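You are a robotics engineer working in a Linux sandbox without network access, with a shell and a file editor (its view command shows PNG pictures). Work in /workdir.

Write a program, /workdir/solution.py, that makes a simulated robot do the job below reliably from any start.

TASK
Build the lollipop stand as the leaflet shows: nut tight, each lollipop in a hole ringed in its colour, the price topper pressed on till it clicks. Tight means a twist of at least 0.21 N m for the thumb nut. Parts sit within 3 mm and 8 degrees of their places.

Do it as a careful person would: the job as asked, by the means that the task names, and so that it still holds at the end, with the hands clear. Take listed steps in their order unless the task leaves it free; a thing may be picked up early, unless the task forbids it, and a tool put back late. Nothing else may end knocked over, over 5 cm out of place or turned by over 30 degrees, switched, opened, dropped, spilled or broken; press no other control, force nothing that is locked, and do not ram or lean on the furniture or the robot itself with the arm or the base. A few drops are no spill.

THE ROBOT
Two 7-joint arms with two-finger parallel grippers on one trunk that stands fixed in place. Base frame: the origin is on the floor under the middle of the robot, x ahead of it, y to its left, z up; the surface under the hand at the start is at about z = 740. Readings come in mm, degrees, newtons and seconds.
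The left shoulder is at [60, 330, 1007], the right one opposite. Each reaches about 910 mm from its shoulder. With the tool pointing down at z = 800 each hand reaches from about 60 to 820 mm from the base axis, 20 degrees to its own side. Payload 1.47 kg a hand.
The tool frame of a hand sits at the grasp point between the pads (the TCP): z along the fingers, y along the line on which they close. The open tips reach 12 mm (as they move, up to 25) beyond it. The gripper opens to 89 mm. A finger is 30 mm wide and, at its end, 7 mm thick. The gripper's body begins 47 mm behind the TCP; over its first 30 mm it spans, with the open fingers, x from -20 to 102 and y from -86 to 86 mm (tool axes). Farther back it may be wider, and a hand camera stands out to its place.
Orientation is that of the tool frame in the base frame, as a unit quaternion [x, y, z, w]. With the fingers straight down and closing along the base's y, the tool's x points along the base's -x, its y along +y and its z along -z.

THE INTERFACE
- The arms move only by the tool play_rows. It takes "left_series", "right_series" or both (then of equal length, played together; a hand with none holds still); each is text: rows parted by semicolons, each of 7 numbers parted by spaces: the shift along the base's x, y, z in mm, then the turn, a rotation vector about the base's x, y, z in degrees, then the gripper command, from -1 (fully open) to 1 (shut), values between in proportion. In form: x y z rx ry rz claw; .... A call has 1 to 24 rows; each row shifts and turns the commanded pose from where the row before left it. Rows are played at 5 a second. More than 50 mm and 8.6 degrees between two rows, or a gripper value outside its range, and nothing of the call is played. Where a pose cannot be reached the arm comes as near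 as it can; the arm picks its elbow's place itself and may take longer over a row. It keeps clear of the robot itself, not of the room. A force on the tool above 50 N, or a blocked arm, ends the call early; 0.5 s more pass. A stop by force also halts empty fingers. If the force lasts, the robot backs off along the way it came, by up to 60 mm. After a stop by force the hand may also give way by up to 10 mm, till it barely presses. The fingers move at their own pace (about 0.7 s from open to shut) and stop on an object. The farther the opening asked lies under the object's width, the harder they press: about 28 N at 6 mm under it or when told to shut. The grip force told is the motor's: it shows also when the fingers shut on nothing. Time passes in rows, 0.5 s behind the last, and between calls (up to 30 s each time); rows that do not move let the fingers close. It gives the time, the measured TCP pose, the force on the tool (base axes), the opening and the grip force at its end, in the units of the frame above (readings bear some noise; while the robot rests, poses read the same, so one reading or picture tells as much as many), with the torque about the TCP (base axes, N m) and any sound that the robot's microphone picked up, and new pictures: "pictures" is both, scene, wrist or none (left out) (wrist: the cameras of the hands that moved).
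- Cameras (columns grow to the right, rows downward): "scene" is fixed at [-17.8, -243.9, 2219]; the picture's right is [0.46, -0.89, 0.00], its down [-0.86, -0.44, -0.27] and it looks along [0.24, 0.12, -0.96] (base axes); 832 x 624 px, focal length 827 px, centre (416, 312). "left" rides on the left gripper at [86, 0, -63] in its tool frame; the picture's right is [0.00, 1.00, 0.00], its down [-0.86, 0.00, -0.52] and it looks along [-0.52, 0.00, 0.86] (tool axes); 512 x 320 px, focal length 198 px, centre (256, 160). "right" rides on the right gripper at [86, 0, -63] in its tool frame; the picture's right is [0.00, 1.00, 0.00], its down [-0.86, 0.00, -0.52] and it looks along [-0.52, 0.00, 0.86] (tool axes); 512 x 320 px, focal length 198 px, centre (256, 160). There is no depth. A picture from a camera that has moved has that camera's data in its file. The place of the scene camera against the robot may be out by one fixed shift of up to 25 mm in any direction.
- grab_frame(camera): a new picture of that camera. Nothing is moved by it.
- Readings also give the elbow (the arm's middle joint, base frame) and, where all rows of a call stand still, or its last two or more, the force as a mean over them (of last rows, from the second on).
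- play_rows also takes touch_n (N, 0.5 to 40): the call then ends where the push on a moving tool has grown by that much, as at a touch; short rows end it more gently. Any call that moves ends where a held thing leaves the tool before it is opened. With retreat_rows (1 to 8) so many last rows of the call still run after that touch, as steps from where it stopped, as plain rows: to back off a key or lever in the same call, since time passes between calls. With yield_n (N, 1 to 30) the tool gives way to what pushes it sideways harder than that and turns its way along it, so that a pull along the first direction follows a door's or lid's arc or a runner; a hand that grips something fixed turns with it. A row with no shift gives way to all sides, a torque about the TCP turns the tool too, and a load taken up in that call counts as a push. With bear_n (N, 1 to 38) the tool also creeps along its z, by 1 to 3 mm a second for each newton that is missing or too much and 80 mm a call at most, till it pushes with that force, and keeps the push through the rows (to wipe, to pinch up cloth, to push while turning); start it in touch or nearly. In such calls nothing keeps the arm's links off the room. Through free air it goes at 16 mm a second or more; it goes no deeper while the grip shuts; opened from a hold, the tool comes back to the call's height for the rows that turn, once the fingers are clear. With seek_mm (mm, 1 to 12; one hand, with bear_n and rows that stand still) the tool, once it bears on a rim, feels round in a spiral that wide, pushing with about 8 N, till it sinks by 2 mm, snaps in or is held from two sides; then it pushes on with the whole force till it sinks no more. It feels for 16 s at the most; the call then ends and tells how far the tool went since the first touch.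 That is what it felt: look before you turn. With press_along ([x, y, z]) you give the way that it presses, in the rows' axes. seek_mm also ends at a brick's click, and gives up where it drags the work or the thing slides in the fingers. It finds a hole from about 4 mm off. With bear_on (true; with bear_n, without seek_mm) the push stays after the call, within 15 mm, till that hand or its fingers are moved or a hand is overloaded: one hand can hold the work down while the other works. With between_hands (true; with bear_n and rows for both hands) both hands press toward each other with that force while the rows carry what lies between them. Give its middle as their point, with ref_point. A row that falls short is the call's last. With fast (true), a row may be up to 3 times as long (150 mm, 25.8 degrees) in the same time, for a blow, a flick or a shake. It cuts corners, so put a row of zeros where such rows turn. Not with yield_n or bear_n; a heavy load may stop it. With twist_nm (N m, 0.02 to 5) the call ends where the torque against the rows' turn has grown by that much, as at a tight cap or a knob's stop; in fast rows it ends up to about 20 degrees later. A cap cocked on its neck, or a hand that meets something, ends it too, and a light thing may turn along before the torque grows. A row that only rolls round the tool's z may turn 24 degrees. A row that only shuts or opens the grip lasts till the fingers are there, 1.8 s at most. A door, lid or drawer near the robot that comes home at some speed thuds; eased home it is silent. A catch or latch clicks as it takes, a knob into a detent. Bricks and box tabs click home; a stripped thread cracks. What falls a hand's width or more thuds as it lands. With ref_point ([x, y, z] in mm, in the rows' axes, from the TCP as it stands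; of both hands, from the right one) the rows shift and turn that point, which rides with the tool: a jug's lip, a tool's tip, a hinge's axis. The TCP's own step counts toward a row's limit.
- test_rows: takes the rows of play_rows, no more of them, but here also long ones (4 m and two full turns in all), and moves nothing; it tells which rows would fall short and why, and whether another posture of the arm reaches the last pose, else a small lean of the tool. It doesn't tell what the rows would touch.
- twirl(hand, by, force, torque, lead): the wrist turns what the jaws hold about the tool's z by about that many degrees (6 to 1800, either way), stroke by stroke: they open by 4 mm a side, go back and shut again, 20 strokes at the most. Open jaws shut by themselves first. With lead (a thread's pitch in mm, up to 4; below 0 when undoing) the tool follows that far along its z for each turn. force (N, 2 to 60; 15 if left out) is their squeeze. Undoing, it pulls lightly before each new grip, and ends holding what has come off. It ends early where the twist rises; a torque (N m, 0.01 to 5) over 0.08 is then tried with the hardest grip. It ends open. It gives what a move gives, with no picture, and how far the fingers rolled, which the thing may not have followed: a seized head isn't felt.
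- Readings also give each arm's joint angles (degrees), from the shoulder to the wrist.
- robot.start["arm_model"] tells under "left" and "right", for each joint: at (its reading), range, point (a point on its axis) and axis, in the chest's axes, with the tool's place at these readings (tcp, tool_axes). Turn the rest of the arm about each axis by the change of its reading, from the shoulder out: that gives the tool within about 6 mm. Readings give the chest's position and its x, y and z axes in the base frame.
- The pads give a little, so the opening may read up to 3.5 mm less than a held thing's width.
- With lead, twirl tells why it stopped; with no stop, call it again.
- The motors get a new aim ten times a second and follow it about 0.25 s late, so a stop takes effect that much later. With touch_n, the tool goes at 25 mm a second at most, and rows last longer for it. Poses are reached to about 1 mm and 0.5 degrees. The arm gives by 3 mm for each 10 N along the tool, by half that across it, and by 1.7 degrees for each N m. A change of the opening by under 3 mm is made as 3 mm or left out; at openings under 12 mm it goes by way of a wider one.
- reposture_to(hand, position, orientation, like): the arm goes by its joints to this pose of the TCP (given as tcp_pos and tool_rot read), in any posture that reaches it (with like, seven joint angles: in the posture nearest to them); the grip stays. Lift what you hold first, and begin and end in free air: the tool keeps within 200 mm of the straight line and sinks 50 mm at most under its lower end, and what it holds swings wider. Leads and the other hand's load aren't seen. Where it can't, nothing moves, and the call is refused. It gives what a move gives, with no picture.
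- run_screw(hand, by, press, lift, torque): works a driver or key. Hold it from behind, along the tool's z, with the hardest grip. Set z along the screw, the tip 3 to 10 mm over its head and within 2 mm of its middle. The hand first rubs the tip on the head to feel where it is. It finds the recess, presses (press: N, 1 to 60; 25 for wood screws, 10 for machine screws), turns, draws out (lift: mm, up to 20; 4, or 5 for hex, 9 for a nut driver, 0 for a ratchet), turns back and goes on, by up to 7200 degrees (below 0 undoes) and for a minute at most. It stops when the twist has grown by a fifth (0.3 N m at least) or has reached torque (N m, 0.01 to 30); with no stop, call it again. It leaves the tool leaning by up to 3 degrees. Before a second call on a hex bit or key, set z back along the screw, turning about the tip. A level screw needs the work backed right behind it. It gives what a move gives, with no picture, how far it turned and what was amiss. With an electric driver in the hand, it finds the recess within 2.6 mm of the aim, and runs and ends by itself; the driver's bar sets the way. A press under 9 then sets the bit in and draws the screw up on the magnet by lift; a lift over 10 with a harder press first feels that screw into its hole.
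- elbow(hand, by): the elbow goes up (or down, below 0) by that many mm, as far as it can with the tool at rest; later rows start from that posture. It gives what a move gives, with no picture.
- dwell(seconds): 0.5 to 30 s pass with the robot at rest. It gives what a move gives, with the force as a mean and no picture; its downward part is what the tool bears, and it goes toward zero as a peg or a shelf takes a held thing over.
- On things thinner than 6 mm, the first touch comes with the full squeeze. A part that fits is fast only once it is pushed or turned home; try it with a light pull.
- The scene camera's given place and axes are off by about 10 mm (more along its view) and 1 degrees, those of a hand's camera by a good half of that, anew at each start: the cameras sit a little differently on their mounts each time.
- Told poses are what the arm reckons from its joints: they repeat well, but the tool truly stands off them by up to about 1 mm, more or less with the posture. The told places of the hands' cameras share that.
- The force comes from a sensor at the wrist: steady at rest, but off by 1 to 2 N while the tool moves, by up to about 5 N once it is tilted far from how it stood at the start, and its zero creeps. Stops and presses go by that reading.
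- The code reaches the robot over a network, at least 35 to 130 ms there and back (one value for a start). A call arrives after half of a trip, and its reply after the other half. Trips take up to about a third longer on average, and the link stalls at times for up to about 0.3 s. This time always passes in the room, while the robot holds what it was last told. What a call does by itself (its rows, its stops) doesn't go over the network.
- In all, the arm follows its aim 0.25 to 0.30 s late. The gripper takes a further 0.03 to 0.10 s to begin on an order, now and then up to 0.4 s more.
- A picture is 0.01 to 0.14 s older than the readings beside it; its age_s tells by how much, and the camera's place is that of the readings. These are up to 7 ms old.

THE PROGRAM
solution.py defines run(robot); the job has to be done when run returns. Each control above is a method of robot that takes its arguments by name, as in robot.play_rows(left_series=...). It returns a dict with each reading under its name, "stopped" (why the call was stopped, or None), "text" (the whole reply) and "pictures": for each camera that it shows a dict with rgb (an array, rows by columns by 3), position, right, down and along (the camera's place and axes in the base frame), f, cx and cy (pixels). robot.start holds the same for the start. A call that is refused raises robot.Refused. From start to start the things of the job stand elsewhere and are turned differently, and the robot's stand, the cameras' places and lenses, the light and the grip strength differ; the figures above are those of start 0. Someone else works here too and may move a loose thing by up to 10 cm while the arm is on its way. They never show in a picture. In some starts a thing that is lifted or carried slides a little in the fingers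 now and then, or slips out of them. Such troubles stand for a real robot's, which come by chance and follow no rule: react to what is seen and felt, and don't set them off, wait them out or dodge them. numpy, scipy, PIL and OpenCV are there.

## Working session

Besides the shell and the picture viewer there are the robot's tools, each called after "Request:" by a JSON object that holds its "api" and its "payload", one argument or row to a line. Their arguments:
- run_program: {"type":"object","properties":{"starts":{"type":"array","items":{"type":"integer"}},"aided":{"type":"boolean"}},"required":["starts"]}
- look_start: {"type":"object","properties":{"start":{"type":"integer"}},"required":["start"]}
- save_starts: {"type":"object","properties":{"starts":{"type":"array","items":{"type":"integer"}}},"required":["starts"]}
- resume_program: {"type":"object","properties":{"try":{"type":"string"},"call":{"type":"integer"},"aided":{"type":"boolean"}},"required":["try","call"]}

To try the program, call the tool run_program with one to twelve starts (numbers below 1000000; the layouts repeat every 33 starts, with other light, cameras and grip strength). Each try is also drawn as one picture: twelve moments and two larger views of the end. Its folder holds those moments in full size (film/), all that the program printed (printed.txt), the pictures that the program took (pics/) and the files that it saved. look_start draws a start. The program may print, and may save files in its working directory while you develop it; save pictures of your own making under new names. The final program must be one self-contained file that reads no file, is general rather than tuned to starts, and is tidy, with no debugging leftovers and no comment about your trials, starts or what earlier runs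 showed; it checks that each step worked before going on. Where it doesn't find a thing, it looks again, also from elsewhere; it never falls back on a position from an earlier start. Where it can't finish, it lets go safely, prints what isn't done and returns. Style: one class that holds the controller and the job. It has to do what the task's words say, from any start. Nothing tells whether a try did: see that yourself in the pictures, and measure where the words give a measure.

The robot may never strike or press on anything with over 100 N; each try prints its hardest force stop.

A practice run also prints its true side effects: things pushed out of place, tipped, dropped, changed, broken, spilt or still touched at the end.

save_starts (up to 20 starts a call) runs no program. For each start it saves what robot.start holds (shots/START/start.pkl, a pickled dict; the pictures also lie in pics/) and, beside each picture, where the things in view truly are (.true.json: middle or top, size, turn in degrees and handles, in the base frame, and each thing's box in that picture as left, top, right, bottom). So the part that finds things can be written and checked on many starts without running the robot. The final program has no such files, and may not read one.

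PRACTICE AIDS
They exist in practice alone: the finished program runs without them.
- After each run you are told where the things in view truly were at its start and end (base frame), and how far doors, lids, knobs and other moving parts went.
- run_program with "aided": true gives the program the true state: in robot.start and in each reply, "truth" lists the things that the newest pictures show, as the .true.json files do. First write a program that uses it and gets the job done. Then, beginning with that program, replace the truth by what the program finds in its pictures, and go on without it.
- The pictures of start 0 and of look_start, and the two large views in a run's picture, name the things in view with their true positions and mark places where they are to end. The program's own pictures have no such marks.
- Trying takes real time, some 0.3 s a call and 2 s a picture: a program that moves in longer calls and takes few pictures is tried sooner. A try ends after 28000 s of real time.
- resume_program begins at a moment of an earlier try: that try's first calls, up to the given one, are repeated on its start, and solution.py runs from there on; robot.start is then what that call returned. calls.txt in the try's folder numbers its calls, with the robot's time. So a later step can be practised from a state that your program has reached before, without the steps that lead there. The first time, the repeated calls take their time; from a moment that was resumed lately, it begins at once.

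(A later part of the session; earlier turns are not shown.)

View /workdir/tmp/a.png

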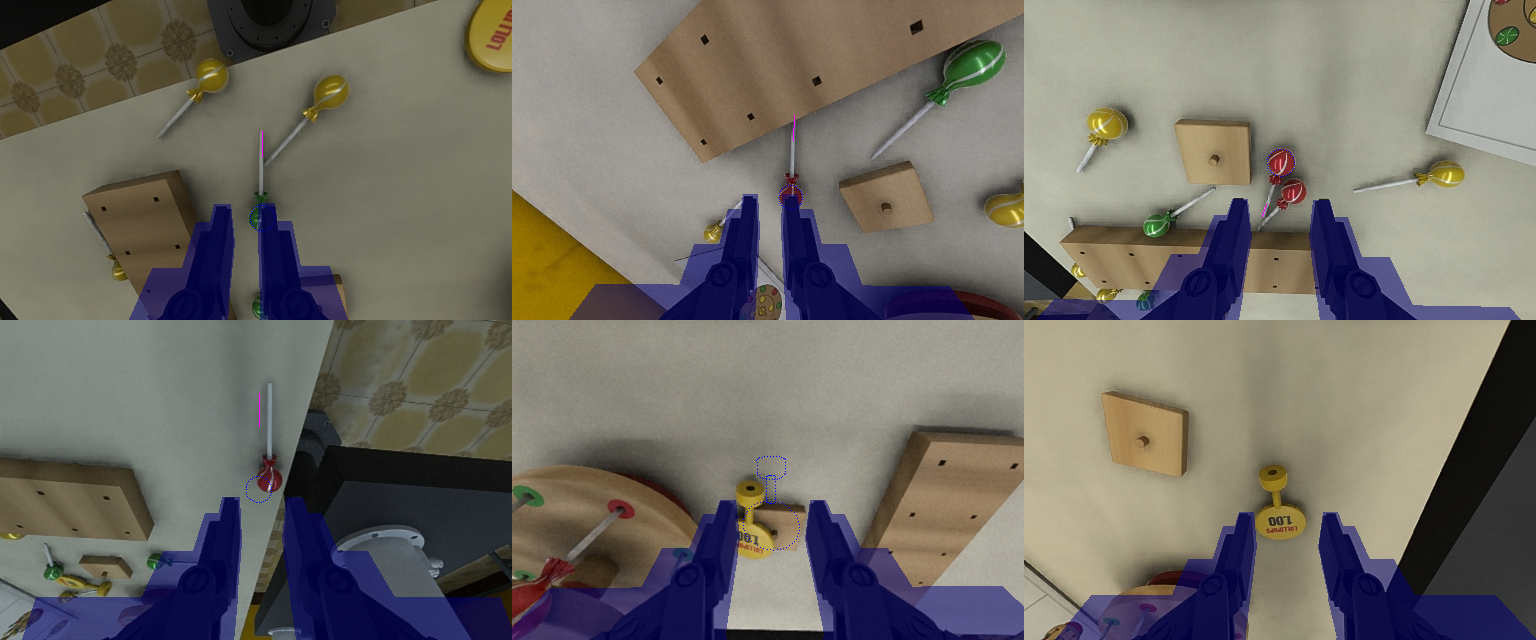

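```bash
cd /workdir && ./lg 025_start53 258 266; ./lg 025_start53 266 362 '^#|^!|=>|^ red|touch_n=3|heard' ; echo; ./lg 025_start52 86 150 '^#|^!|=>|^ (spacer|foot)|touch_n|bear|heard'
```

```text
 258 657.5 r1 r [707.2,-421.9,797.5] g15.7 F[-0.2,0.0,0.1] 
 259 660.3 r7 touch_n=5 r [707.8,-420.9,765.4] g15.7 F[0.3,0.0,1.2] 
 260 661.6 r2 [pic] r [707.7,-420.9,764.9] g4.0 F[-0.4,0.0,1.3] 
 261 662.6 r2 r [707.4,-421.2,777.1] g4.0 F[0.4,0.0,-0.4] 
 262 664.0 r3 r [707.8,-420.6,839.7] g4.0 F[0.1,0.3,-0.2] 
 => pick ['red[-52.4 0. 12.3] az0 el8 s0.60'] cpu0.1
## hand_over right 0 pose([ 0. 0. -15.] lean[0. 0. 0.] yaw-0) @262
 265 669.9 r22 r [458.6,201.6,833.4] g0.0 F[1.9,-0.7,-0.5] stopped in row 22 (right hand): the held thing left the tool; the commanded pose is now the measured one
!! SETBACK the red has slipped out of the right hand
# free_hands @265
 266 670.7 r1 l [306.2,558.3,1040.4] g88.7 F[0.4,-0.4,0.7] 
# survey @270
 => survey missing [] planted 1 
 red[476.6 189.7 752.5] az-85 el-7 s0.77 st0.35
 red[ 244.4 -465.6 752.5] az-83 el-7 s0.77 st0.40
 red[ 259.8 -456.9 767.9] az-83 el-7 s0.72 st0.39
# plant red @276
## pick red[476.6 189.7 752.5] az-85 el-7 s0.77 grasp(right [480.7 147.2 766.5] lean[0. 0. 0.] yaw-85 o26 w4.0 c0.3) @276
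 => pick ['red[41.9 0. 14.7] az-180 el7 s0.78'] cpu0.2
## hand_over right 0 pose([ 0. 0. -15.] lean[0. 0. 0.] yaw-0) @285
 => hand_over ['red[ 0. 0. 15.] az0 el90 s0.78'] cpu0.5
## aim_stick left [ 406. -128.3 794. ] [[-0. -1. 0.]
 => aim_stick hole [ 406. -128.3 794. ] tip [11.7 -0.9 98.3] head [ 0.2 0.2 16.6] cpu0.1
 307 759.4 r11 touch_n=3 l [406.1,-130.9,900.4] g24.8 F[0.9,-2.6,1.7] T
## aim_stick left [ 405.9 -128.1 794. ] [[-0. -1. 0.]
!! SETBACK the red lollipop sits askew in the fingers
# free_hands @309
## lay_down left @311
 => lay_down [] cpu1.9
# survey @321
 => survey missing [] planted 1 
 red[ 259.9 -456.8 767.3] az-84 el-7 s0.78 st0.38
 red[629.2 155.8 752.5] az-119 el-7 s0.77 st0.40
 red[ 244.7 -465.5 752.5] az-83 el-7 s0.72 st0.39
# plant red @327
## pick red[629.2 155.8 752.5] az-119 el-7 s0.77 grasp(left [608.5 118.5 766.5] lean[0. 0. 0.] yaw-119 o26 w4.0 c0.3) @327
 => pick ['red[42.2 -0. 15.4] az-180 el7 s0.75'] cpu0.1
## hand_over left 0 pose([ 0. 0. -15.] lean[0. 0. 0.] yaw-0) @336
 => hand_over ['red[ 0. 0. 15.] az0 el90 s0.75'] cpu0.5
## aim_stick right [488.1 -50.8 794. ] [[ 1. -0. 0.]
 => aim_stick hole [488.1 -50.8 794. ] tip [ 0.2 -0. 99.1] head [ 0.8 0. 16.6] cpu0.1
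 355 855.0 r11 touch_n=3 r [487.7,-50.6,879.6] g24.8 F[0.1,-0.3,0.5] T
!! SETBACK the red lollipop does not stand in its hole
# free_hands @357
# survey @362

 88 166.0 r7 touch_n=5 l [431.6,553.7,769.2] g50.4 F[0.0,-0.4,0.6] 
!! SETBACK the spacer has slipped out of the left hand
# free_hands @91
# survey @96
 => survey missing [] planted 0 
 foot[571.7 201.6 740. ] yaw81.8 s0.99 st1.00
 spacer[466.4 637.2 740. ] yaw0.0 s0.45 st1.00
# thread spacer 80 (22,28) @102
## sight_stand left @102
 => sight_stand foot[571.7 201.6 740. ] yaw81.8 s0.99 large tier[571.7 201.6 778. ] yaw-8.0 s0.87 [-3.5 1.1 1.7 -0.4 -0.4 0.2] cpu0.0
## pick spacer[466.4 637.2 740. ] yaw0.0 s0.45 grasp(left [467.8 629.2 770.2] lean[21.7 3.8 0. ] yaw100 o50 w29.7 c1.4) @102
 109 212.2 r7 touch_n=5 l [467.3,630.5,769.9] g49.6 F[-0.6,-0.4,0.6] 
 => pick ['spacer[ 5. -0. 30.5] yaw-80.7 s0.45'] cpu0.1
## check_stand left @116
 => check_stand large tier[571.7 201.6 778. ] yaw-8.0 s0.87 cpu0.0
## lower left 80 0.0 @116
 120 225.2 r6 touch_n=4 l [573.3,195.6,946.7] g29.5 F[-0.6,0.0,0.9] T
 121 242.4 r4 bear_n=5 seek_mm=4 l [572.5,195.0,946.5] g29.5 F[0.9,0.1,5.3] the left tool went since the first touch: [-0.7, -0.6, -0.2]
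 122 243.5 r5 touch_n=4 l [571.7,194.8,946.3] g29.5 F[0.1,-0.1,0.6] T
 123 260.8 r4 bear_n=5 seek_mm=7 l [573.4,188.5,946.3] g29.5 F[1.5,1.2,4.2] the left tool went since the first touch: [1.7, -6.0, 0.0]
 124 261.9 r5 touch_n=4 l [572.6,187.6,946.3] g29.5 F[-0.2,-0.6,0.8] T
 125 275.9 r4 bear_n=5 seek_mm=10 l [571.0,179.6,872.5] g29.5 F[-0.1,-0.3,0.4] the left tool went since the first touch: [-1.8, -8.3, -73.7]
 126 277.4 r4 touch_n=4 l [571.2,179.5,855.8] g29.2 F[-0.3,0.2,0.7] 
 127 279.1 r9 touch_n=4 l [571.2,179.0,850.0] g29.2 F[-0.2,-0.4,0.5] T
 => lower ['spacer[ 5. -0. 30.5] yaw-80.7 s0.45'] cpu0.1
## check_stand left @129
 => check_stand large tier[571.7 201.6 778. ] yaw-8.0 s0.87 cpu0.0
# thread small tier 102 (0,-12,12) @129
## sight_stand left @129
 => sight_stand foot[571.7 201.6 740. ] yaw81.8 s0.99 large tier[571.7 201.6 778. ] yaw-8.0 s0.87 [-3.5 1.1 1.7 -0.4 -0.4 0.2] cpu0.0
## pick small tier[449.6 708.6 740. ] yaw4.2 s0.89 grasp(left [449.6 708.6 784.3] lean[0. 0. 0.] yaw130 o50 w32.0 c0.0) @129
 133 290.5 r7 touch_n=5 l [449.1,708.6,785.1] g50.4 F[0.4,0.4,0.1] 
 => pick ['small tier[ 0.5 -0. 44. ] yaw-54.0 s0.74'] cpu0.1
## check_stand left @140
 => check_stand large tier[571.7 201.6 778. ] yaw-8.0 s0.87 cpu0.0
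## lower left 102 351.8 @140
 144 303.8 r6 touch_n=4 l [571.7,201.6,951.7] g31.6 F[0.1,0.1,-1.3] 
 145 305.8 r7 touch_n=4 l [571.3,202.2,920.2] g31.6 F[0.4,0.2,-1.2] 
 146 308.2 r9 touch_n=4 l [571.4,202.4,895.2] g31.6 F[1.1,1.8,-1.4] 
 147 309.1 r1 touch_n=4 l [571.6,202.5,891.9] g31.6 F[-0.2,1.7,-0.4] 
 148 311.5 r9 touch_n=4 l [571.9,202.5,873.3] g31.6 F[0.2,2.9,0.0] 
!! SETBACK the small tier met no seat
# free_hands @148
## lay_down left @150
```

```bash
cd /workdir; wc -l src/*.py; cat build.sh; cat src/a_geometry.py src/b_models.py
```

```text
   143 src/a_geometry.py
   189 src/b_models.py
   208 src/c_vision.py
   234 src/d_detect.py
   331 src/e_planning.py
   227 src/m_motion.py
   134 src/n_seeing.py
   119 src/o_handling.py
   430 src/p_job.py
  2015 total
#!/bin/bash
# build.sh [dev]: joins the sources into solution.py; with 'dev', adds the logging shim
cd /workdir; cat src/*.py > solution.py
[ "$1" = dev ] && echo "exec(open('/workdir/dev/shim.py').read())" >> solution.py
python -m py_compile solution.py && wc -l solution.py
"""Builds the lollipop stand: threads the parts on the post, tightens the nut,
stands each lollipop in a hole of its colour and presses the price topper on.

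Lengths are in mm and angles in degrees; places are in the robot's base frame.
"""
from itertools import product
from types import SimpleNamespace

import cv2
import numpy as np
from scipy.spatial import cKDTree
from scipy.spatial.transform import Rotation

HANDS = ("left", "right")
OTHER = {"left": "right", "right": "left"}
SIDE = {"left": 1.0, "right": -1.0}
EX, EY, UP = np.eye(3)
DOWN = np.diag([-1.0, 1.0, -1.0])
FULL_GAP = 88.8


# ---------------------------------------------------------------- geometry

def vec(*values):
    return np.array(values, float)


def norm(v):
    return np.linalg.norm(v, axis=-1)


def unit(v):
    v = np.asarray(v, float)
    return v / np.maximum(norm(v), 1e-9)[..., None]


def heading(angle):
    """The level unit vector(s) at this azimuth."""
    a = np.radians(angle)
    return np.stack([np.cos(a), np.sin(a), np.zeros_like(a)], -1)


def azimuth(v):
    return np.degrees(np.arctan2(v[..., 1], v[..., 0]))


def wrap(angle, period=360.0):
    return (angle + period / 2) % period - period / 2


def turn(rotvec):
    return Rotation.from_rotvec(rotvec, degrees=True).as_matrix()


def rotvec(matrix):
    return Rotation.from_matrix(matrix).as_rotvec(degrees=True)


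def swing(a, b):
    """The shortest rotation that takes direction a to direction b."""
    axis = np.cross(a, b)
    return turn(unit(axis) * np.degrees(np.arctan2(norm(axis), a @ b)))


def frame(z, x):
    """The axes with this z, and with an x as near as may be to the given one."""
    z = unit(z)
    y = unit(np.cross(z, x))
    return np.stack([np.cross(y, z), y, z], -1)


def across(axis):
    """Two unit vectors square to an axis and to each other."""
    return frame(axis, EX if abs(axis[0]) < 0.8 else EY).T[:2]


def tool_axes(yaw, lean=0.0):
    """The tool pointing down with its camera looking toward yaw; a lean above 0 lowers the camera."""
    return turn(yaw * UP) @ turn(-lean * EY) @ DOWN


# -------------------------------------------------------------- kinematics

def arm_from_model(model, chest, chest_axes):
    return SimpleNamespace(
        mishaps=[],
        at=np.radians(model["at"]),
        points=np.array(model["point"]) @ chest_axes + chest,
        axes=unit(np.array(model["axis"]) @ chest_axes),
        tcp=np.array(model["tcp"]) @ chest_axes + chest,
        tool=Rotation.from_matrix((np.array(model["tool_axes"]) @ chest_axes).T).as_matrix())


def forward(arm, joints):
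    """Tool places, tool axes, joint points and joint axes for rows of joint angles (radians)."""
    rot, shift = np.tile(np.eye(3), (len(joints), 1, 1)), np.zeros((len(joints), 3))
    points, axes = [], []
    for k, (point, axis) in enumerate(zip(arm.points, arm.axes)):
        points.append(rot @ point + shift)
        axes.append(rot @ axis)
        skew = np.cross(np.eye(3), axis)
        angle = (joints[:, k] - arm.at[k])[:, None, None]
        rot = rot @ (np.eye(3) + np.sin(angle) * skew + (1 - np.cos(angle)) * skew @ skew)
        shift = points[-1] - rot @ point
    return rot @ arm.tcp + shift, rot @ arm.tool, np.stack(points, 1), np.stack(axes, 1)


def postures(arm, places, rots):
    """Elbow-up joint angles (degrees) for tool poses, and a cost for each.

    The cost is inf out of reach, and raised near the poses at which the arm has had a mishap."""
    places, rots = np.reshape(places, (-1, 3)), np.reshape(rots, (-1, 3, 3))
    sense = np.sign(arm.axes[0, 2])
    bearing = azimuth(places - 200 * rots[:, :, 2] - arm.points[0])
    roll = wrap(bearing - azimuth(rots[:, :, 0] + np.cross(rots[:, :, 1], -UP)))
    joints = np.tile(vec(0, 15, 0, 105, 0, 60, 0), (len(places), 1))
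    joints[:, 0], joints[:, 6] = sense * bearing, sense * roll
    joints = np.radians(joints)
    free = [0, 1, 3, 4, 5, 6]
    for _ in range(24):
        place, rot, points, axes = forward(arm, joints)
        error = np.hstack([(places - place) / 300, np.radians(rotvec(rots @ rot.transpose(0, 2, 1)))])
        if np.abs(error).max() < 1e-3:
            break
        jac = np.concatenate([np.cross(axes, place[:, None] - points) / 300, axes], 2)[:, free]
        step = np.linalg.solve(jac @ jac.transpose(0, 2, 1) + 2e-3 * np.eye(6), jac @ error[..., None])[..., 0]
        joints[:, free] += step / np.maximum(1, np.abs(step).max(1) / 0.4)[:, None]
    joints = wrap(np.degrees(joints))
    elbow, twist, bend, roll = joints[:, 3], np.abs(joints[:, 4]), joints[:, 5], np.abs(joints[:, 6])
    strain = np.stack([(roll - 100) / 25, (50 - elbow) / 25, (elbow - 155) / 15, (30 - bend) / 15,
                       (twist - 75) / 30, (bend - 130) / 20], 1)
    cost = (np.maximum(strain, 0) ** 2).sum(1)
    for place, rot in arm.mishaps:
        cost += 6 * np.exp(-(norm(places - place) / 30) ** 2 - (norm(rotvec(rots @ rot.T)) / 22) ** 2)
    unfit = (norm(error) > 5e-3) | (roll > 135) | (elbow < 22) | (elbow > 174) | (bend < 10) | (twist > 125)
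    return joints, np.where(unfit, np.inf, cost)


def split_rotation(rot):
    """A tool orientation as the lean of its z from straight down (a rotation vector) and its yaw."""
    lean = swing(-UP, rot[:, 2])
    return rotvec(lean), azimuth(-(lean.T @ rot)[:, 0])



# ------------------------------------------------------------------ shapes

def polygon(radius, sides=None):
    """The corners of a regular polygon round a circle, with a flat toward x."""
    sides = sides or 4 * int(np.clip(radius / 2.2, 5, 18))
    return heading((np.arange(sides) + 0.5) * 360 / sides) * radius / np.cos(np.pi / sides)


def oblong(length, width):
    return polygon(0.5, 4) * vec(length, width, 0)


def prism_edges(corners, low, high, spacing, bevel=(0, 0)):
    """Points on a convex prism's edges, with the edge's direction and the normals of the faces that meet there.

    A bevel cuts the top edge back by its width and height."""
    rims = [corners + low * UP, corners + (high - bevel[1]) * UP]
    if bevel[0]:
        rims.append(corners - bevel[0] * unit(corners) + high * UP)
    sides = np.roll(corners, -1, 0) - corners
    walls = [unit(np.cross(sides, upper - lower + 1e-3 * UP)) for lower, upper in zip(rims, rims[1:])]
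    faces = [np.tile(-UP, (len(corners), 1)), *walls, np.tile(UP, (len(corners), 1))]
    lines = [line for k, rim in enumerate(rims) for line in zip(rim, np.roll(rim, -1, 0), faces[k], faces[k + 1])]
    if high - low > 3:
        lines += [line for k, wall in enumerate(walls) for line in zip(*rims[k:k + 2], wall, np.roll(wall, 1, 0))]
    rows = []
    for a, b, face, other in lines:
        count = max(1, round(norm(b - a) / spacing))
        rows += [(a + (k + 0.5) / count * (b - a), unit(b - a), face, other) for k in range(count)]
    return np.array(rows).transpose(1, 0, 2)


def prism(tone, corners, low, high, at=(0, 0, 0), axes=np.eye(3), spacing=3.0, bevel=(0, 0), trust=1.0):
    """A part of a model: a convex outline drawn out along the z of some axes."""
    edges = prism_edges(corners, low, high, spacing, bevel) @ axes.T
    edges[0] += at
    return SimpleNamespace(tone=tone, trust=trust, edges=lambda eye: edges)


def spot(tone, radius, z, at=(0, 0, 0), trust=1.0):
    """A part of a model: a level disc."""
    return prism(tone, polygon(radius), z, z, at, trust=trust)


def ball(tone, radius):
    """A part of a model: a sphere round the origin."""
    circle = prism_edges(polygon(radius, 36), 0, 0, 5)

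    def edges(eye):
        nearness = (radius / norm(eye)) ** 2
        facing = circle @ np.vstack([across(unit(eye)), unit(eye)])
        facing[0] = facing[0] * np.sqrt(1 - nearness) + nearness * eye
        return facing
    return SimpleNamespace(tone=tone, trust=1.0, edges=edges)


def beads(points, radius=0.0):
    """Points with a radius each; solids are sets of these."""
    points = np.reshape(points, (-1, 3))
    return np.c_[points, np.full(len(points), radius)]


def rod(start, end, radius):
    return beads(np.linspace(start, end, int(norm(np.subtract(end, start)) / 3) + 2), radius)


def drum(radius, low, high, step=5.0):
    """Beads on the wall and the top of an upright cylinder."""
    hoops = [(radius, z) for z in np.linspace(low, high, int((high - low) / 8) + 2)]
    hoops += [(r, high) for r in np.arange(radius - 1.4 * step, 0, -1.4 * step)]
    return beads(np.concatenate([r * heading(np.linspace(0, 360, int(6.3 * r / step) + 3)) + z * UP for r, z in hoops]))


def slab(length, width, z, step=5.0):
    """Beads on a level rectangle."""
    x, y = (np.linspace(-size / 2, size / 2, int(size / step) + 2) for size in (length, width))
    return beads(np.stack(np.meshgrid(x, y, z), -1))


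def placed(solid, place, rot=np.eye(3)):
    return np.c_[solid[:, :3] @ rot.T + place, solid[:, 3]]


def box_corners(low, high):
    return np.stack(np.meshgrid(*zip(low, high)), -1).reshape(-1, 3)


# -------------------------------------------------------------- the things

TABLE = 740.0
COLOURS = ("red", "green", "yellow")
LYING = (*COLOURS, "topper")
FIXTURES = ("block", "peg block", "leaflet")
HEAD, STICK, HOLE_DEPTH = 12.5, 82.5, 12.5
RESTING = -np.degrees(np.arcsin((HEAD - 2) / (STICK - 2)))
STUD, POST_TOP = 168.0, 176.0
SIGN = 70.0
RINGS = {"large tier": [(COLOURS[k % 2], 80 * heading(45.0 * k) + 16 * UP) for k in range(8)],
         "small tier": [("yellow", 42 * heading(45.0 + 90 * k) + 16 * UP) for k in range(4)]}
FACING_Y = turn(-90 * EX)
LEANING = turn(18 * EY)

# How far a fit may move a thing: along x, y and z, and about them.
ROUND = vec(30, 30, 0.05, 0.02, 0.02, 0.02)
FLAT = vec(30, 30, 0.05, 0.02, 0.02, 20)
LOOSE = vec(30, 30, 30, 30, 30, 30)
ROLLING = vec(30, 30, 10, 0.02, 0.02, 0.02)


def tier(name, radius, height):
    parts = [prism("wood", polygon(radius + 0.5), -1, 16, spacing=8, trust=0.02)]
    parts += [spot(colour, 9.25, 0, at) for colour, at in RINGS[name]]
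    return parts, np.r_[drum(radius, 0, 16), drum(16, 16, height)], FLAT


def lollipop(colour):
    return [ball(colour, HEAD - 0.7)], np.r_[beads(0 * UP, HEAD), rod(15 * UP, 20 * UP, 5), rod(24 * UP, 80.5 * UP, 2)], ROLLING


# Each kind's parts as they look, its solid, and its slack. Upright things have their origin on the table,
# a lollipop in its head with z along the stick, the topper in its socket's mouth with z toward the sign.
MODELS = {
    "foot": ([prism("red", polygon(67.5), 0, 9, spacing=6)],
             np.r_[drum(68, 0, 13), rod(16 * UP, 128 * UP, 7), rod(128 * UP, 172 * UP, 4.5)], ROUND),
    "large tier": tier("large tier", 92, 42),
    "small tier": tier("small tier", 56, 38),
    "block": ([prism("wood", oblong(310, 95), 0, 23, spacing=8, trust=0.1)]
              + [prism("dark", oblong(4.5, 4.5), 23, 23, (x, y, 0), trust=0.5)
                 for x in np.arange(-137.5, 140, 55) for y in (-30, 30)],
              np.r_[slab(310, 95, 23), slab(310, 95, 12, 7)], FLAT),
    "peg block": ([prism("wood", oblong(58.5, 58.5), 0, 11, trust=0.1)],
                  np.r_[slab(58.5, 58.5, 11), rod(14 * UP, 21 * UP, 4)], FLAT),
    "leaflet": ([prism("pale", oblong(1, 416), 0, 310, axes=LEANING, spacing=12, trust=0.01),
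                 prism("pale", oblong(185, 416), 0, 1, (92, 0, 0), spacing=12, trust=0.01)],
                placed(slab(320, 420, 0, 12) + vec(-160, 0, 0, 2), 0 * UP, LEANING @ turn(90 * EY)), FLAT),
    "topper": ([prism("yellow", polygon(12.5, 28), 0, 14, bevel=(2, 2)), prism("yellow", polygon(4), 16, 41),
                prism("yellow", polygon(28.2), -2.2, 2.2, SIGN * UP, FACING_Y)],
               np.r_[drum(12.5, 0, 14), rod(14 * UP, 42 * UP, 4), placed(drum(26, 0, 0) + vec(0, 0, 0, 2.3), SIGN * UP, FACING_Y)],
               LOOSE),
    "spacer": ([prism("red", polygon(15), 0, 22), spot("dark", 7.7, 22)], drum(15, 0, 22), ROUND),
    "collar": ([spot("pale", 16, 9), spot("dark", 4.3, 9)], drum(16, 0, 9), ROUND),
    "nut": ([prism("black", polygon(14.7), 0, 14)], drum(15, 0, 14), ROUND),
    **{colour: lollipop(colour) for colour in COLOURS},
}


def make_thing(kind, place, rot=np.eye(3), views=()):
    parts, solid, slack = MODELS[kind]
    return SimpleNamespace(kind=kind, place=np.array(place, float), rot=rot, parts=parts, solid=solid, slack=slack,
                           views=list(views), sighted=0, support=0.0, stick=1.0)


def altered(thing, **changes):
    return SimpleNamespace(**{**vars(thing), **changes})


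def solid_of(things):
    return np.concatenate([np.zeros((0, 4))] + [placed(t.solid, t.place, t.rot) for t in things])


def distance(thing, other):
    return cKDTree(solid_of([thing])[:, :3]).query(solid_of([other])[:, :3])[0].min()


# ------------------------------------------------------------- the gripper

FINGER_BOXES = 8
CAMERA = vec(86, 0, -63)
MOUNT_SLACK = vec(5, 5, 12, 0.6, 0.6, 0.6)


def tip_reach(gap):
    """How far the finger tips stand out beyond the TCP."""
    return np.interp(gap, [0, 20, 35, 50, 70, FULL_GAP], [25, 25, 24, 22, 18, 12])


def gripper_boxes(gap):
    """Boxes round the gripper, in the tool frame, each as its low and its high corner."""
    inner, tip = gap / 2, tip_reach(gap)
    finger = [((-15, inner, tip - 12), (15, inner + 7, tip)),
              ((-15, inner, tip - 34), (15, inner + 13.5, tip - 12)),
              ((-16, inner, tip - 52), (16, inner + 24, tip - 34)),
              ((-19, inner, -75), (19, min(inner + 52, 86), tip - 52))]
    mirrored = [((low[0], -high[1], low[2]), (high[0], -low[1], high[2])) for low, high in finger]
    body = [((-21, -53, -80), (36, 53, -47)), ((-30, -55, -115), (38, 55, -80)), ((-45, -55, -260), (45, 55, -115)),
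            ((-58, -17, -119), (-30, 17, -81)), ((36, -17, -125), (90, 17, -85)), ((71, -18, -97), (113, 18, -60))]
    return np.array(finger + mirrored + body, float)
```

```bash
cd /workdir; cat src/c_vision.py src/d_detect.py
```

```text
# ---------------------------------------------------------------- pictures

def ramp(value, low, high):
    return np.clip((value - low) / (high - low), 0, 1)


def log_colours(rgb):
    """Redness, yellowness and brightness of each pixel, on log scales."""
    red, green, blue = np.log(cv2.GaussianBlur(rgb.astype(np.float32), (0, 0), 0.6) + 6).transpose(2, 0, 1)
    return np.dstack([red - green, green - blue, (red + green + blue) / 3])


def make_view(picture, hand, tool, gap, mount):
    """A hand camera's picture, with the pose of the tool when it was taken and the fingers masked out."""
    told = Rotation.from_matrix(np.array([picture["right"], picture["down"], picture["along"]]).T).as_matrix()
    view = SimpleNamespace(hand=hand, tool=tool, told=(np.array(picture["position"]), told), f=picture["f"],
                           centre=vec(picture["cx"], picture["cy"]) - 0.5, rgb=np.array(picture["rgb"], np.uint8),
                           clear=np.full(picture["rgb"].shape[:2], 255, np.uint8))
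    mount_view(view, mount)
    margin = 0.7 if mount.any() else 3.0
    for low, high in gripper_boxes(gap)[:FINGER_BOXES]:
        paint_out(view.clear, view, tool[0] + box_corners(low - margin, high + margin) @ tool[1].T)
    return view


def paint_out(layer, view, points, border=1):
    """Sets a picture layer to zero over the hull of some points."""
    points = points[(points - view.place) @ view.rot[:, 2] > 15]
    if len(points) > 2:
        hull = cv2.convexHull(np.round(project(view, points)).astype(np.int32))
        cv2.fillConvexPoly(layer, hull, 0)
        cv2.polylines(layer, [hull], True, 0, border)


def behind(view, things):
    """The view without what these things hide."""
    clear = view.clear.copy()
    for thing in things:
        for _, points, _ in outline(view, thing):
            paint_out(clear, view, points, 5)
    return altered(view, clear=clear)


def in_frame(view, place, rot):
    """The view with its camera's pose given in another frame."""
    return altered(view, place=(view.place - place) @ rot, rot=rot.T @ view.rot)


def mount_view(view, mount):
    """Corrects a view's camera pose by a mounting error: a shift and a turn in the camera's axes."""
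    place, rot = view.told
    view.place, view.rot = place + rot @ mount[:3], rot @ turn(mount[3:])


def table_colour(views):
    """The table's redness and yellowness as one camera sees it."""
    points = grid_points(vec(380, -550), vec(680, 650), 8, TABLE)
    colours = [255 * sample(log_colours(v.rgb), project(v, points))[visible(v, points)] for v in views]
    return np.median(np.concatenate(colours), 0)[:2]


def find_tones(view, balance):
    """Gives a view a map, from 0 to 1, of each tone that things can have."""
    colours = log_colours(view.rgb)
    a, b = colours[..., 0] - np.float32(balance[0]), colours[..., 1] - np.float32(balance[1])
    plain = 1 - ramp(np.hypot(a, b), 0.045, 0.1)
    lit = colours[..., 2][(plain > 0.9) & (colours[..., 2] > 4.3)]
    light = colours[..., 2] - np.float32(np.median(lit) if len(lit) > 3000 else 4.9)
    grey = 1 - ramp(np.abs(a), 0.15, 0.3)
    red, yellow = ramp(a - np.maximum(b, 0), 0.15, 0.45), ramp(b - a, 0.17, 0.5) * ramp(a, -0.12, -0.02)
    dark = ramp(-light, 0.55, 0.95)
    shade = np.clip(cv2.medianBlur(np.uint8(40 * colours[..., 2]), 17) / 40 - colours[..., 2], 0, 0.4)
    wood, table = ramp(a, 0.04, 0.11) * ramp(b, 0.04, 0.13) * (1 - red) * (1 - yellow), plain * (1 - dark)
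    tones = {
        "red": red, "yellow": yellow, "green": ramp(-a, 0.05, 0.35) * ramp(b, -0.05, 0.1),
        "wood": wood, "table": table, "ground": np.maximum(wood, table),
        "pale": np.maximum(ramp(-b, 0.02, 0.08), ramp(light, 0.3, 0.45)) * grey * (1 - dark),
        "black": dark * grey * (1 - ramp(b, 0.1, 0.3)), "dark": dark,
        "stick": 1 - ramp(b + np.maximum(a, 0) - shade, 0.0, 0.35),
        "white": ramp(np.clip(light, -0.5, 0.5) - 3 * np.clip(b, -0.2, 0.3) - 2 * np.clip(np.abs(a), 0.1, 0.3), -1, 1),
    }
    view.tones = {tone: np.uint8(255 * level + 0.5) for tone, level in tones.items()}


def project(view, points):
    local = (points - view.place) @ view.rot
    return view.centre + view.f * np.clip(local[..., :2] / np.maximum(local[..., 2:], 1e-3), -50, 50)


def sample(layer, pixels):
    """A picture layer's values at pixels, as shares of 255; zero outside the picture."""
    shape = pixels.shape[:-1]
    count = int(np.prod(shape))
    padded = np.zeros((count // 1024 + 1, 1024, 2), np.float32)
    padded.reshape(-1, 2)[:count] = pixels.reshape(-1, 2)
    values = cv2.remap(layer, padded, None, cv2.INTER_LINEAR)
    return values.reshape(-1, *layer.shape[2:])[:count].reshape(*shape, *layer.shape[2:]) / np.float32(255)


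def visible(view, points):
    return sample(view.clear, project(view, points)) > 0.99


def grid_points(low, high, step, z):
    x, y = np.meshgrid(np.arange(low[0], high[0], step), np.arange(low[1], high[1], step), indexing="ij")
    return np.dstack([x, y, np.full_like(x, z)])


def shown(views, tone, points):
    """How much of a tone the views show at points, as a mean over the views that have them in sight."""
    total, count = 0.0, 0.0
    for view in views:
        pixels = project(view, points)
        clear = sample(view.clear, pixels)
        total, count = total + clear * sample(view.tones[tone], pixels), count + clear
    return np.float32(total / np.maximum(count, 0.7))


# ---------------------------------------------------------- fitting models

def outline(view, thing):
    """Each part of a thing with its outline in a view: points on it, and the way out of it at each."""
    eye = (view.place - thing.place) @ thing.rot
    for part in thing.parts:
        points, along, face, other = part.edges(eye)
        sight = points - eye
        rim = (np.sum(sight * face, 1) < 0) != (np.sum(sight * other, 1) < 0)
        out = np.cross(along[rim], sight[rim])
        out *= np.sign(np.sum(out * (face + other)[rim], 1))[:, None]
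        yield part, thing.place + points[rim] @ thing.rot.T, out @ thing.rot.T


def find_edges(view, tone, points, out, reach):
    """Looks across an outline, up to reach mm each way, for where a tone ends.

    Gives the offsets in pixels, which of them count, and the pixels' change for a shift of each point."""
    local, normal = (points - view.place) @ view.rot, unit((out @ view.rot)[:, :2])
    scale = view.f / local[:, 2]
    span = np.clip(reach * scale, 1.5, 14)[:, None]
    offsets = np.arange(-np.ceil(span.max()) - 3, np.ceil(span.max()) + 3.1, 0.5)
    pixels = project(view, points)[:, None] + offsets[:, None] * normal[:, None]
    colours, clear = sample(view.rgb, pixels), sample(view.clear, pixels)
    step = norm(colours[:, 7:-5] - colours[:, 5:-7])
    gate = clear[:, :-12] * clear[:, 12:]
    if tone:
        level = sample(view.tones[tone], pixels)
        gate = gate * (level[:, 1:-11] + level[:, 3:-9] - level[:, 9:-3] - level[:, 11:-1]) / 2
    offsets = offsets[6:-6]
    merit = np.sqrt(step) * np.clip(gate, 0, 0.8) ** 2 * np.maximum(1 - 0.6 * (offsets / span) ** 2, 0)
    row, rough = np.arange(len(points)), merit.argmax(1)
    best = (step * (1 - (offsets - offsets[rough, None]) ** 2 / 9))[:, 1:-1].argmax(1) + 1
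    before, peak, after = (step[row, best + k] for k in (-1, 0, 1))
    fine = np.clip((after - before) / np.maximum(2 * (2 * peak - before - after), 1e-5), -1, 1)
    slope = np.c_[normal, -np.sum(normal * local[:, :2], 1) / local[:, 2]] * scale[:, None]
    return offsets[best] + 0.5 * fine, (gate[row, rough] > 0.3) & (peak > 0.016), slope


def edge_rows(thing, reach):
    """For each part and view of a thing: the edges' offsets, and their change with the thing's and the camera's pose."""
    for view in thing.views:
        if not visible(view, thing.place + thing.solid[::len(thing.solid) // 12 + 1, :3] @ thing.rot.T).any():
            continue
        for part, points, out in outline(view, thing):
            seen = visible(view, points)
            if seen.sum() >= 3:
                offset, good, slope = find_edges(view, part.tone, points[seen], out[seen], reach)
                points, pull = points[seen], slope @ view.rot.T
                by_thing = np.c_[pull, np.radians(np.cross(points - thing.place, pull))]
                by_mount = -np.c_[slope, np.radians(np.cross((points - view.place) @ view.rot, slope))]
                yield view.hand, offset, good * part.trust, norm(slope), by_thing, by_mount


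def fit(things, reaches=(8, 4, 2, 1.5), mounts=None):
    """Moves things, each as far as its slack allows, so that their outlines lie on the edges in their views.

    With mounts, the cameras' mounting errors are fitted as well. Each thing is given its support:
    the share of its outline in sight that lies on an edge."""
    count = len(things)
    stiff = np.concatenate([t.slack for t in things] + [MOUNT_SLACK] * len(HANDS)) ** -2.0
    moved = np.zeros((count + len(HANDS), 6))
    if mounts is not None:
        moved[count:] = [mounts[h] for h in HANDS]
    for reach in reaches:
        blocks = [np.zeros((0, moved.size + 4))]
        for k, thing in enumerate(things):
            for hand, offset, trust, scale, by_thing, by_mount in edge_rows(thing, reach):
                rows = np.zeros((len(offset), *moved.shape))
                rows[:, k], rows[:, count + HANDS.index(hand)] = by_thing, by_mount * (mounts is not None)
                blocks.append(np.c_[np.full(len(offset), k), offset, trust, scale, rows.reshape(len(offset), -1)])
        table = np.concatenate(blocks)
        (owners, offsets, trusts, scales), rows = table[:, :4].T, table[:, 4:]
        change = np.zeros(moved.size)
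        for spread in np.geomspace(1, 0.25, 5):
            weight = trusts / (1 + ((offsets - rows @ change) / np.maximum(0.5, spread * reach * scales)) ** 2) ** 2
            change = np.linalg.solve(rows.T * weight @ rows + np.diag(stiff), rows.T * weight @ offsets - stiff * moved.ravel())
        close = (trusts > 0) & (np.abs(offsets - rows @ change) < np.maximum(0.9, 0.9 * scales))
        moved += change.reshape(-1, 6)
        for k, (thing, (shift, spin)) in enumerate(zip(things, change.reshape(-1, 2, 3))):
            thing.place, thing.rot = thing.place + shift, turn(spin) @ thing.rot
            thing.sighted = np.sum(owners == k)
            thing.support = close[owners == k].sum() / max(thing.sighted, 15)
        if mounts is not None:
            mounts.update(zip(HANDS, moved[count:].copy()))
            for view in (v for t in things for v in t.views):
                mount_view(view, mounts[view.hand])
    return things[0]


# ---------------------------------------------------------- finding things

WHOLE_TABLE = (vec(140, -740), vec(1040, 860))

# How each kind is searched for: its tone, the heights and outline at which that shows, and the turns to try.
SEARCH = {
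    "foot": ("red", [9], polygon(66), [0]),
    "large tier": ("wood", [14], polygon(91), [0]),
    "block": ("wood", [20], oblong(310, 95), range(0, 180, 4)),
    "leaflet": ("pale", [2], oblong(50, 416) + 25 * EX, range(-60, 61, 3)),
    "small tier": ("wood", [14], polygon(55), [0]),
    "peg block": ("wood", [9], oblong(58, 58), range(0, 90, 10)),
    "topper": ("yellow", [5, 16, 28], polygon(26), [0]),
    "spacer": ("red", [16], polygon(14), [0]),
    "nut": ("black", [10], polygon(13), [0]),
    "collar": ("pale", [9], polygon(15), [0]),
    **{colour: (colour, [HEAD, 24, 35], polygon(11), [0]) for colour in COLOURS},
}
COUNTS = {**dict.fromkeys(SEARCH, 1), "spacer": 2, **dict.fromkeys(COLOURS, 4)}


def blanked(views, things):
    """The views, with the tones of these things wiped out."""
    copies = []
    for view in views:
        tones = {tone: layer.copy() for tone, layer in view.tones.items()}
        for thing in things:
            printed = thing.kind in ("leaflet", "topper")
            for part, points, _ in outline(view, thing):
                for tone in (*COLOURS, "wood", "black", "pale") if printed else (part.tone,):
                    paint_out(tones[tone], view, points, 3)
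            if thing.kind in COLOURS:
                paint_out(tones[thing.kind], view, thing.place + drum(7, 10, 24)[:, :3] @ thing.rot.T, 3)
        copies.append(altered(view, tones=tones))
    return copies


def candidates(views, kind, region, count, level=TABLE):
    """The likeliest places and turns of a kind: where its tone fills its outline and the table shows round it."""
    tone, heights, corners, yaws = SEARCH[kind]
    size = norm(corners).max()
    step = 2.5 if size < 45 else 5.0
    half = int((size + 22) / step)
    best, turns, levels = -1.0, 0.0, 0.0
    for height in heights:
        grid = grid_points(*region, step, level + height)
        own, ground = shown(views, tone, grid), shown(views, "table" if tone == "wood" else "ground", grid)
        for yaw in yaws:
            inside = np.zeros((2 * half + 1, 2 * half + 1), np.uint8)
            pixels = (corners @ turn(yaw * UP).T)[:, 1::-1] / step + half
            cv2.fillConvexPoly(inside, np.round(16 * pixels).astype(np.int32), 1, shift=4)
            away = cv2.distanceTransform(1 - inside, cv2.DIST_L2, 3) * step
            band = np.float32((away > 6) & (away < 18))
            if kind == "leaflet":
                band *= (np.stack(np.indices(band.shape), -1) - half) @ heading(yaw)[:2] * step < 50
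            score = (cv2.filter2D(own, -1, inside / np.float32(inside.sum()))
                     * (0.25 + cv2.filter2D(0.75 * ground - 0.25 * own, -1, band / band.sum())))
            better = score > best
            best, turns, levels = np.maximum(score, best), np.where(better, yaw, turns), np.where(better, height, levels)
    found = []
    while len(found) < count and best.max() > 0.15:
        cell = np.unravel_index(best.argmax(), best.shape)
        found.append((vec(*grid[cell][:2], level + levels[cell]), float(turns[cell])))
        best[norm(grid - grid[cell]) < 1.8 * norm(corners).min()] = 0
    return found


def stick_merit(views, colour, head, ways):
    """How well a white stick, and the wrapper's twist at its root, show along each of some directions from a head."""
    total, count = 0.0, 1e-6
    for view in views:
        if not visible(view, head[None])[0]:
            continue
        points = head + ways[:, None] * np.r_[np.arange(28, 81, 4.0), 89, 93][:, None]
        sight = points - view.place
        aside = unit(np.cross(ways[:, None], sight)) * np.maximum(4.5, 2.6 * norm(sight) / view.f)[..., None]
        middle, left, right = (2 * sample(view.tones["white"], project(view, points + k * aside)) for k in (0, 1, -1))
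        seen = visible(view, points)
        ridge = np.clip(middle - 0.6 * np.maximum(left, right) - 0.4 * np.minimum(left, right), -0.1, 0.5) * seen
        ridge = np.minimum(ridge, np.maximum(middle - np.maximum(left, right), 0) * 3)
        twist = sample(view.tones[colour], project(view, head + ways[:, None] * vec(17, 21)[:, None])).mean(1)
        total = total + ridge[:, :-2].sum(1) - np.maximum(ridge[:, -2:], 0).sum(1) + 1.5 * twist
        count += 14
    return total / count + np.zeros(len(ways))


def directions(azimuths, elevations):
    az, el = (v.ravel() for v in np.meshgrid(azimuths, elevations))
    return heading(az) * np.cos(np.radians(el))[:, None] + UP * np.sin(np.radians(el))[:, None]


def fit_lollipop(thing, reaches=(8, 4, 2, 1.5)):
    """Fits a lying lollipop's head, then finds its stick, which dips under the table's top only beyond its edge."""
    fit([thing], reaches)
    if thing.place[2] < TABLE + HEAD + 4:
        sight = unit(np.mean([unit(thing.place - v.place) for v in thing.views], 0))
        thing.place = thing.place + sight * (TABLE + HEAD - thing.place[2]) / min(sight[2], -0.5)
    ways = directions(np.arange(0, 360, 2.0), RESTING + np.arange(-24, 49, 6))
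    for _ in range(2):
        slope, tips = np.degrees(np.arcsin(ways[:, 2])), thing.place + STICK * ways
        beside = tips[:, None] * vec(1, 1, 0) + TABLE * UP + 10 * heading(np.arange(0, 360, 60.0))
        sunk = ramp(TABLE + 1.5 - tips[:, 2], 0, 2) * ramp(shown(thing.views, "ground", beside).mean(1), 0.3, 0.6)
        merit = stick_merit(thing.views, thing.kind, thing.place, ways)
        merit *= (1 - 0.15 * ramp(np.abs(slope - RESTING), 0, 5)) * (1 - 0.5 * sunk)
        best = merit.argmax()
        thing.rot, thing.stick = frame(ways[best], UP), merit[best]
        ways = directions(azimuth(ways[best]) + np.arange(-3, 3.1, 0.5), slope[best] + np.arange(-6, 6.1, 1.5))
    return thing


def fit_topper(views, near):
    """Tries the topper in all lies round a place where its sign may be, and fits the likeliest."""
    rim = placed(beads(23 * heading(np.arange(0, 360, 45.0))), SIGN * UP, FACING_Y)
    socket = beads(np.r_[8 * heading(np.arange(0, 360, 90.0)) + 7 * UP, [3 * UP, 11 * UP]])
    marks = np.r_[rim, rod(18 * UP, 38 * UP, 0)[::2], socket][:, :3] - SIGN * UP
    rots = np.array([frame(way, np.cross(UP, way)) @ turn(roll * UP)
                     for way in directions(np.arange(0, 360, 8.0), [-20, -7, 7, 20, 35]) for roll in range(0, 180, 30)])
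    tries = []
    for shift in (vec(x, y, z) for x in (-7, 0, 7) for y in (-7, 0, 7) for z in (5, 17, 28)):
        sign = vec(near[0], near[1], TABLE) + shift
        points = sign + marks @ rots.transpose(0, 2, 1)
        merit = shown(views, "yellow", points).mean(1) - (points[..., 2].min(1) < TABLE - 6)
        tries.append((merit.max(), sign, rots[merit.argmax()]))
    tries.sort(key=lambda entry: -entry[0])
    fits = [fit([make_thing("topper", sign - SIGN * rot[:, 2], rot, views)], (10, 7, 5, 3, 2)) for _, sign, rot in tries[:4]]
    return max(fits, key=lambda t: t.support)


def examine(views, kind, place, yaw, rough=False, level=TABLE):
    """Fits a kind at a candidate place."""
    views = [v for v in views if visible(v, place + np.r_[0 * UP[None], SEARCH[kind][2]]).any()]
    if kind == "topper":
        return fit_topper(views, place)
    if kind in COLOURS:
        return fit_lollipop(make_thing(kind, place, views=views))
    place = vec(place[0], place[1], level)
    if kind in RINGS:
        yaws = np.arange(0, 90, 2.0)
        yaw = yaws[sum(shown(views, colour, place + at @ turn(yaws[:, None] * UP).transpose(0, 2, 1))
                       for colour, at in RINGS[kind]).argmax()]
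    return fit([make_thing(kind, place, turn(yaw * UP), views)], (14, 8, 5) if rough else (10, 5, 3, 2))


def credibility(thing):
    """Above 1 where a fit is good enough to be believed."""
    return min(thing.support / (0.25 if thing.kind == "leaflet" else 0.4), thing.stick / 0.12)


def detect(views, kinds, region, known=(), rough=False):
    """Things of these kinds that the views show in a region of the table, other than the known ones."""
    found = []
    fresh = blanked(views, known)
    for kind in kinds:
        wanted = COUNTS[kind] - sum(t.kind == kind for t in known)
        kept = []
        for place, yaw in candidates(fresh, kind, region, 1 if rough else wanted + 5) if wanted > 0 else ():
            thing = examine(views, kind, place, yaw, rough)
            if rough or credibility(thing) > 1 and all(apart(thing, other) for other in [*known, *found, *kept]):
                kept.append(thing)
            if sum(credibility(t) > 1.5 for t in kept) >= wanted:
                break
        kept = sorted(kept, key=credibility, reverse=True)[:max(wanted, 0)]
        found += kept
        fresh = blanked(fresh, kept)
    return found


def apart(thing, other):
    """Whether two fits can be two things."""
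    a, b = (t.place + 7 * (t.kind == "topper") * t.rot[:, 2] for t in (thing, other))
    return other.kind == "leaflet" or norm(a - b) > 16


def refit(thing, views):
    """A loose thing as new views show it, if it still lies about where it did; else None."""
    level = np.minimum(thing.slack, vec(30, 30, 1, 3, 3, 30))
    trial = altered(thing, views=views, slack=level)
    if thing.kind in COLOURS:
        fit([trial], (5, 3, 2, 1.5))
        way = thing.rot[:, 2]
        ways = directions(azimuth(way) + np.arange(-24, 24.1, 0.5), [np.degrees(np.arcsin(way[2]))])
        merit = stick_merit(views, thing.kind, trial.place, ways)
        trial.rot, trial.stick = frame(ways[merit.argmax()], UP), merit.max()
    else:
        fit([trial], (6, 4, 2, 1.5))
    return altered(trial, slack=thing.slack) if credibility(trial) > 1 else None


def shows(lollipop, views):
    """Whether views show a standing lollipop's head about where it belongs; None if that place is out of their sight."""
    head = fit([altered(lollipop, views=views, slack=vec(30, 30, 1, 0.02, 0.02, 0.02))], (12, 8, 4, 2))
    return None if head.sighted < 8 else bool(head.support > 0.25 and norm(head.place - lollipop.place) < 14)


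def post_yaw(views, place):
    """The turn of the square post, from where its upright edges show."""
    yaws, offsets = np.arange(0, 90, 0.25), np.arange(-1.5, 1.55, 0.1)
    normals = heading(yaws[:, None] + np.arange(0, 360, 90))
    corners = 5 * (normals + np.roll(normals, 1, 1))
    lateral, merit = np.arange(-12, 12, 0.1), 0.0
    for view in views:
        eye = (view.place - place) * vec(1, 1, 0)
        side = np.cross(UP, unit(eye))
        points = place + lateral[:, None, None] * side + np.linspace(40, 112, 48)[:, None] * UP
        shades = np.log(sample(view.rgb, project(view, points)) + 0.04).reshape(len(lateral), 6, 8, 3).mean(2)
        edges = np.sqrt(norm(shades[6:] - shades[:-6]) + 0.01).mean(1)
        at = corners @ side * norm(eye) / (norm(eye) - corners @ unit(eye))
        inward = np.minimum(at.max(1, keepdims=True) - at, at - at.min(1, keepdims=True))
        facing = normals @ eye > 5
        weight = (inward == 0) + 0.7 * (facing & np.roll(facing, 1, 1)) * ramp(inward, 0.5, 2)
        strength = np.interp(at + offsets[:, None, None], lateral[3:-3], edges) - np.median(edges)
        merit = merit + (strength * weight).sum(2).max(0)
    return yaws[merit.argmax()]


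def held_stick(view, head, expected):
    """The direction of a held lollipop's stick, from a view in the tool frame, and how clearly its tip shows."""
    best, tone = expected, view.tones["stick"]
    for span, step in ((24, 0.6), (1.2, 0.1)):
        pitch, roll = (v.ravel() for v in np.meshgrid(*[np.arange(-span, span + step / 2, step)] * 2))
        ways = turn(np.c_[roll / 2, pitch, 0 * roll]) @ best
        shaft = head + ways[:, None] * (STICK - vec(2, 4, 6, 9, 12, 16))[:, None]
        side = unit(np.cross(ways, shaft[:, 0] - view.place))
        onward = unit(np.cross(shaft[:, 0] - view.place, side))
        end = head + STICK * ways + 2 * np.cross(ways, side) * np.sign(np.sum(np.cross(ways, side) * onward, 1))[:, None]
        flanks = sample(tone, project(view, shaft[..., None, :] + side[:, None, None] * vec(-3.2, -1, 1, 3.2)[:, None]))
        brink = sample(tone, project(view, end[:, None] + onward[:, None] * vec(-2, -1, 1, 2)[:, None]))
        ridge = np.minimum(flanks[..., 1] - flanks[..., 0], flanks[..., 2] - flanks[..., 3]).mean(1)
        drop = brink @ vec(1, 1, -1, -1) / 2
        merit = np.sqrt(np.maximum(ridge, 0) * np.maximum(drop, 0)) * np.exp(-(norm(ways - expected) / 0.3) ** 2)
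        best = ways[merit.argmax()]
    return best, merit.max()
```

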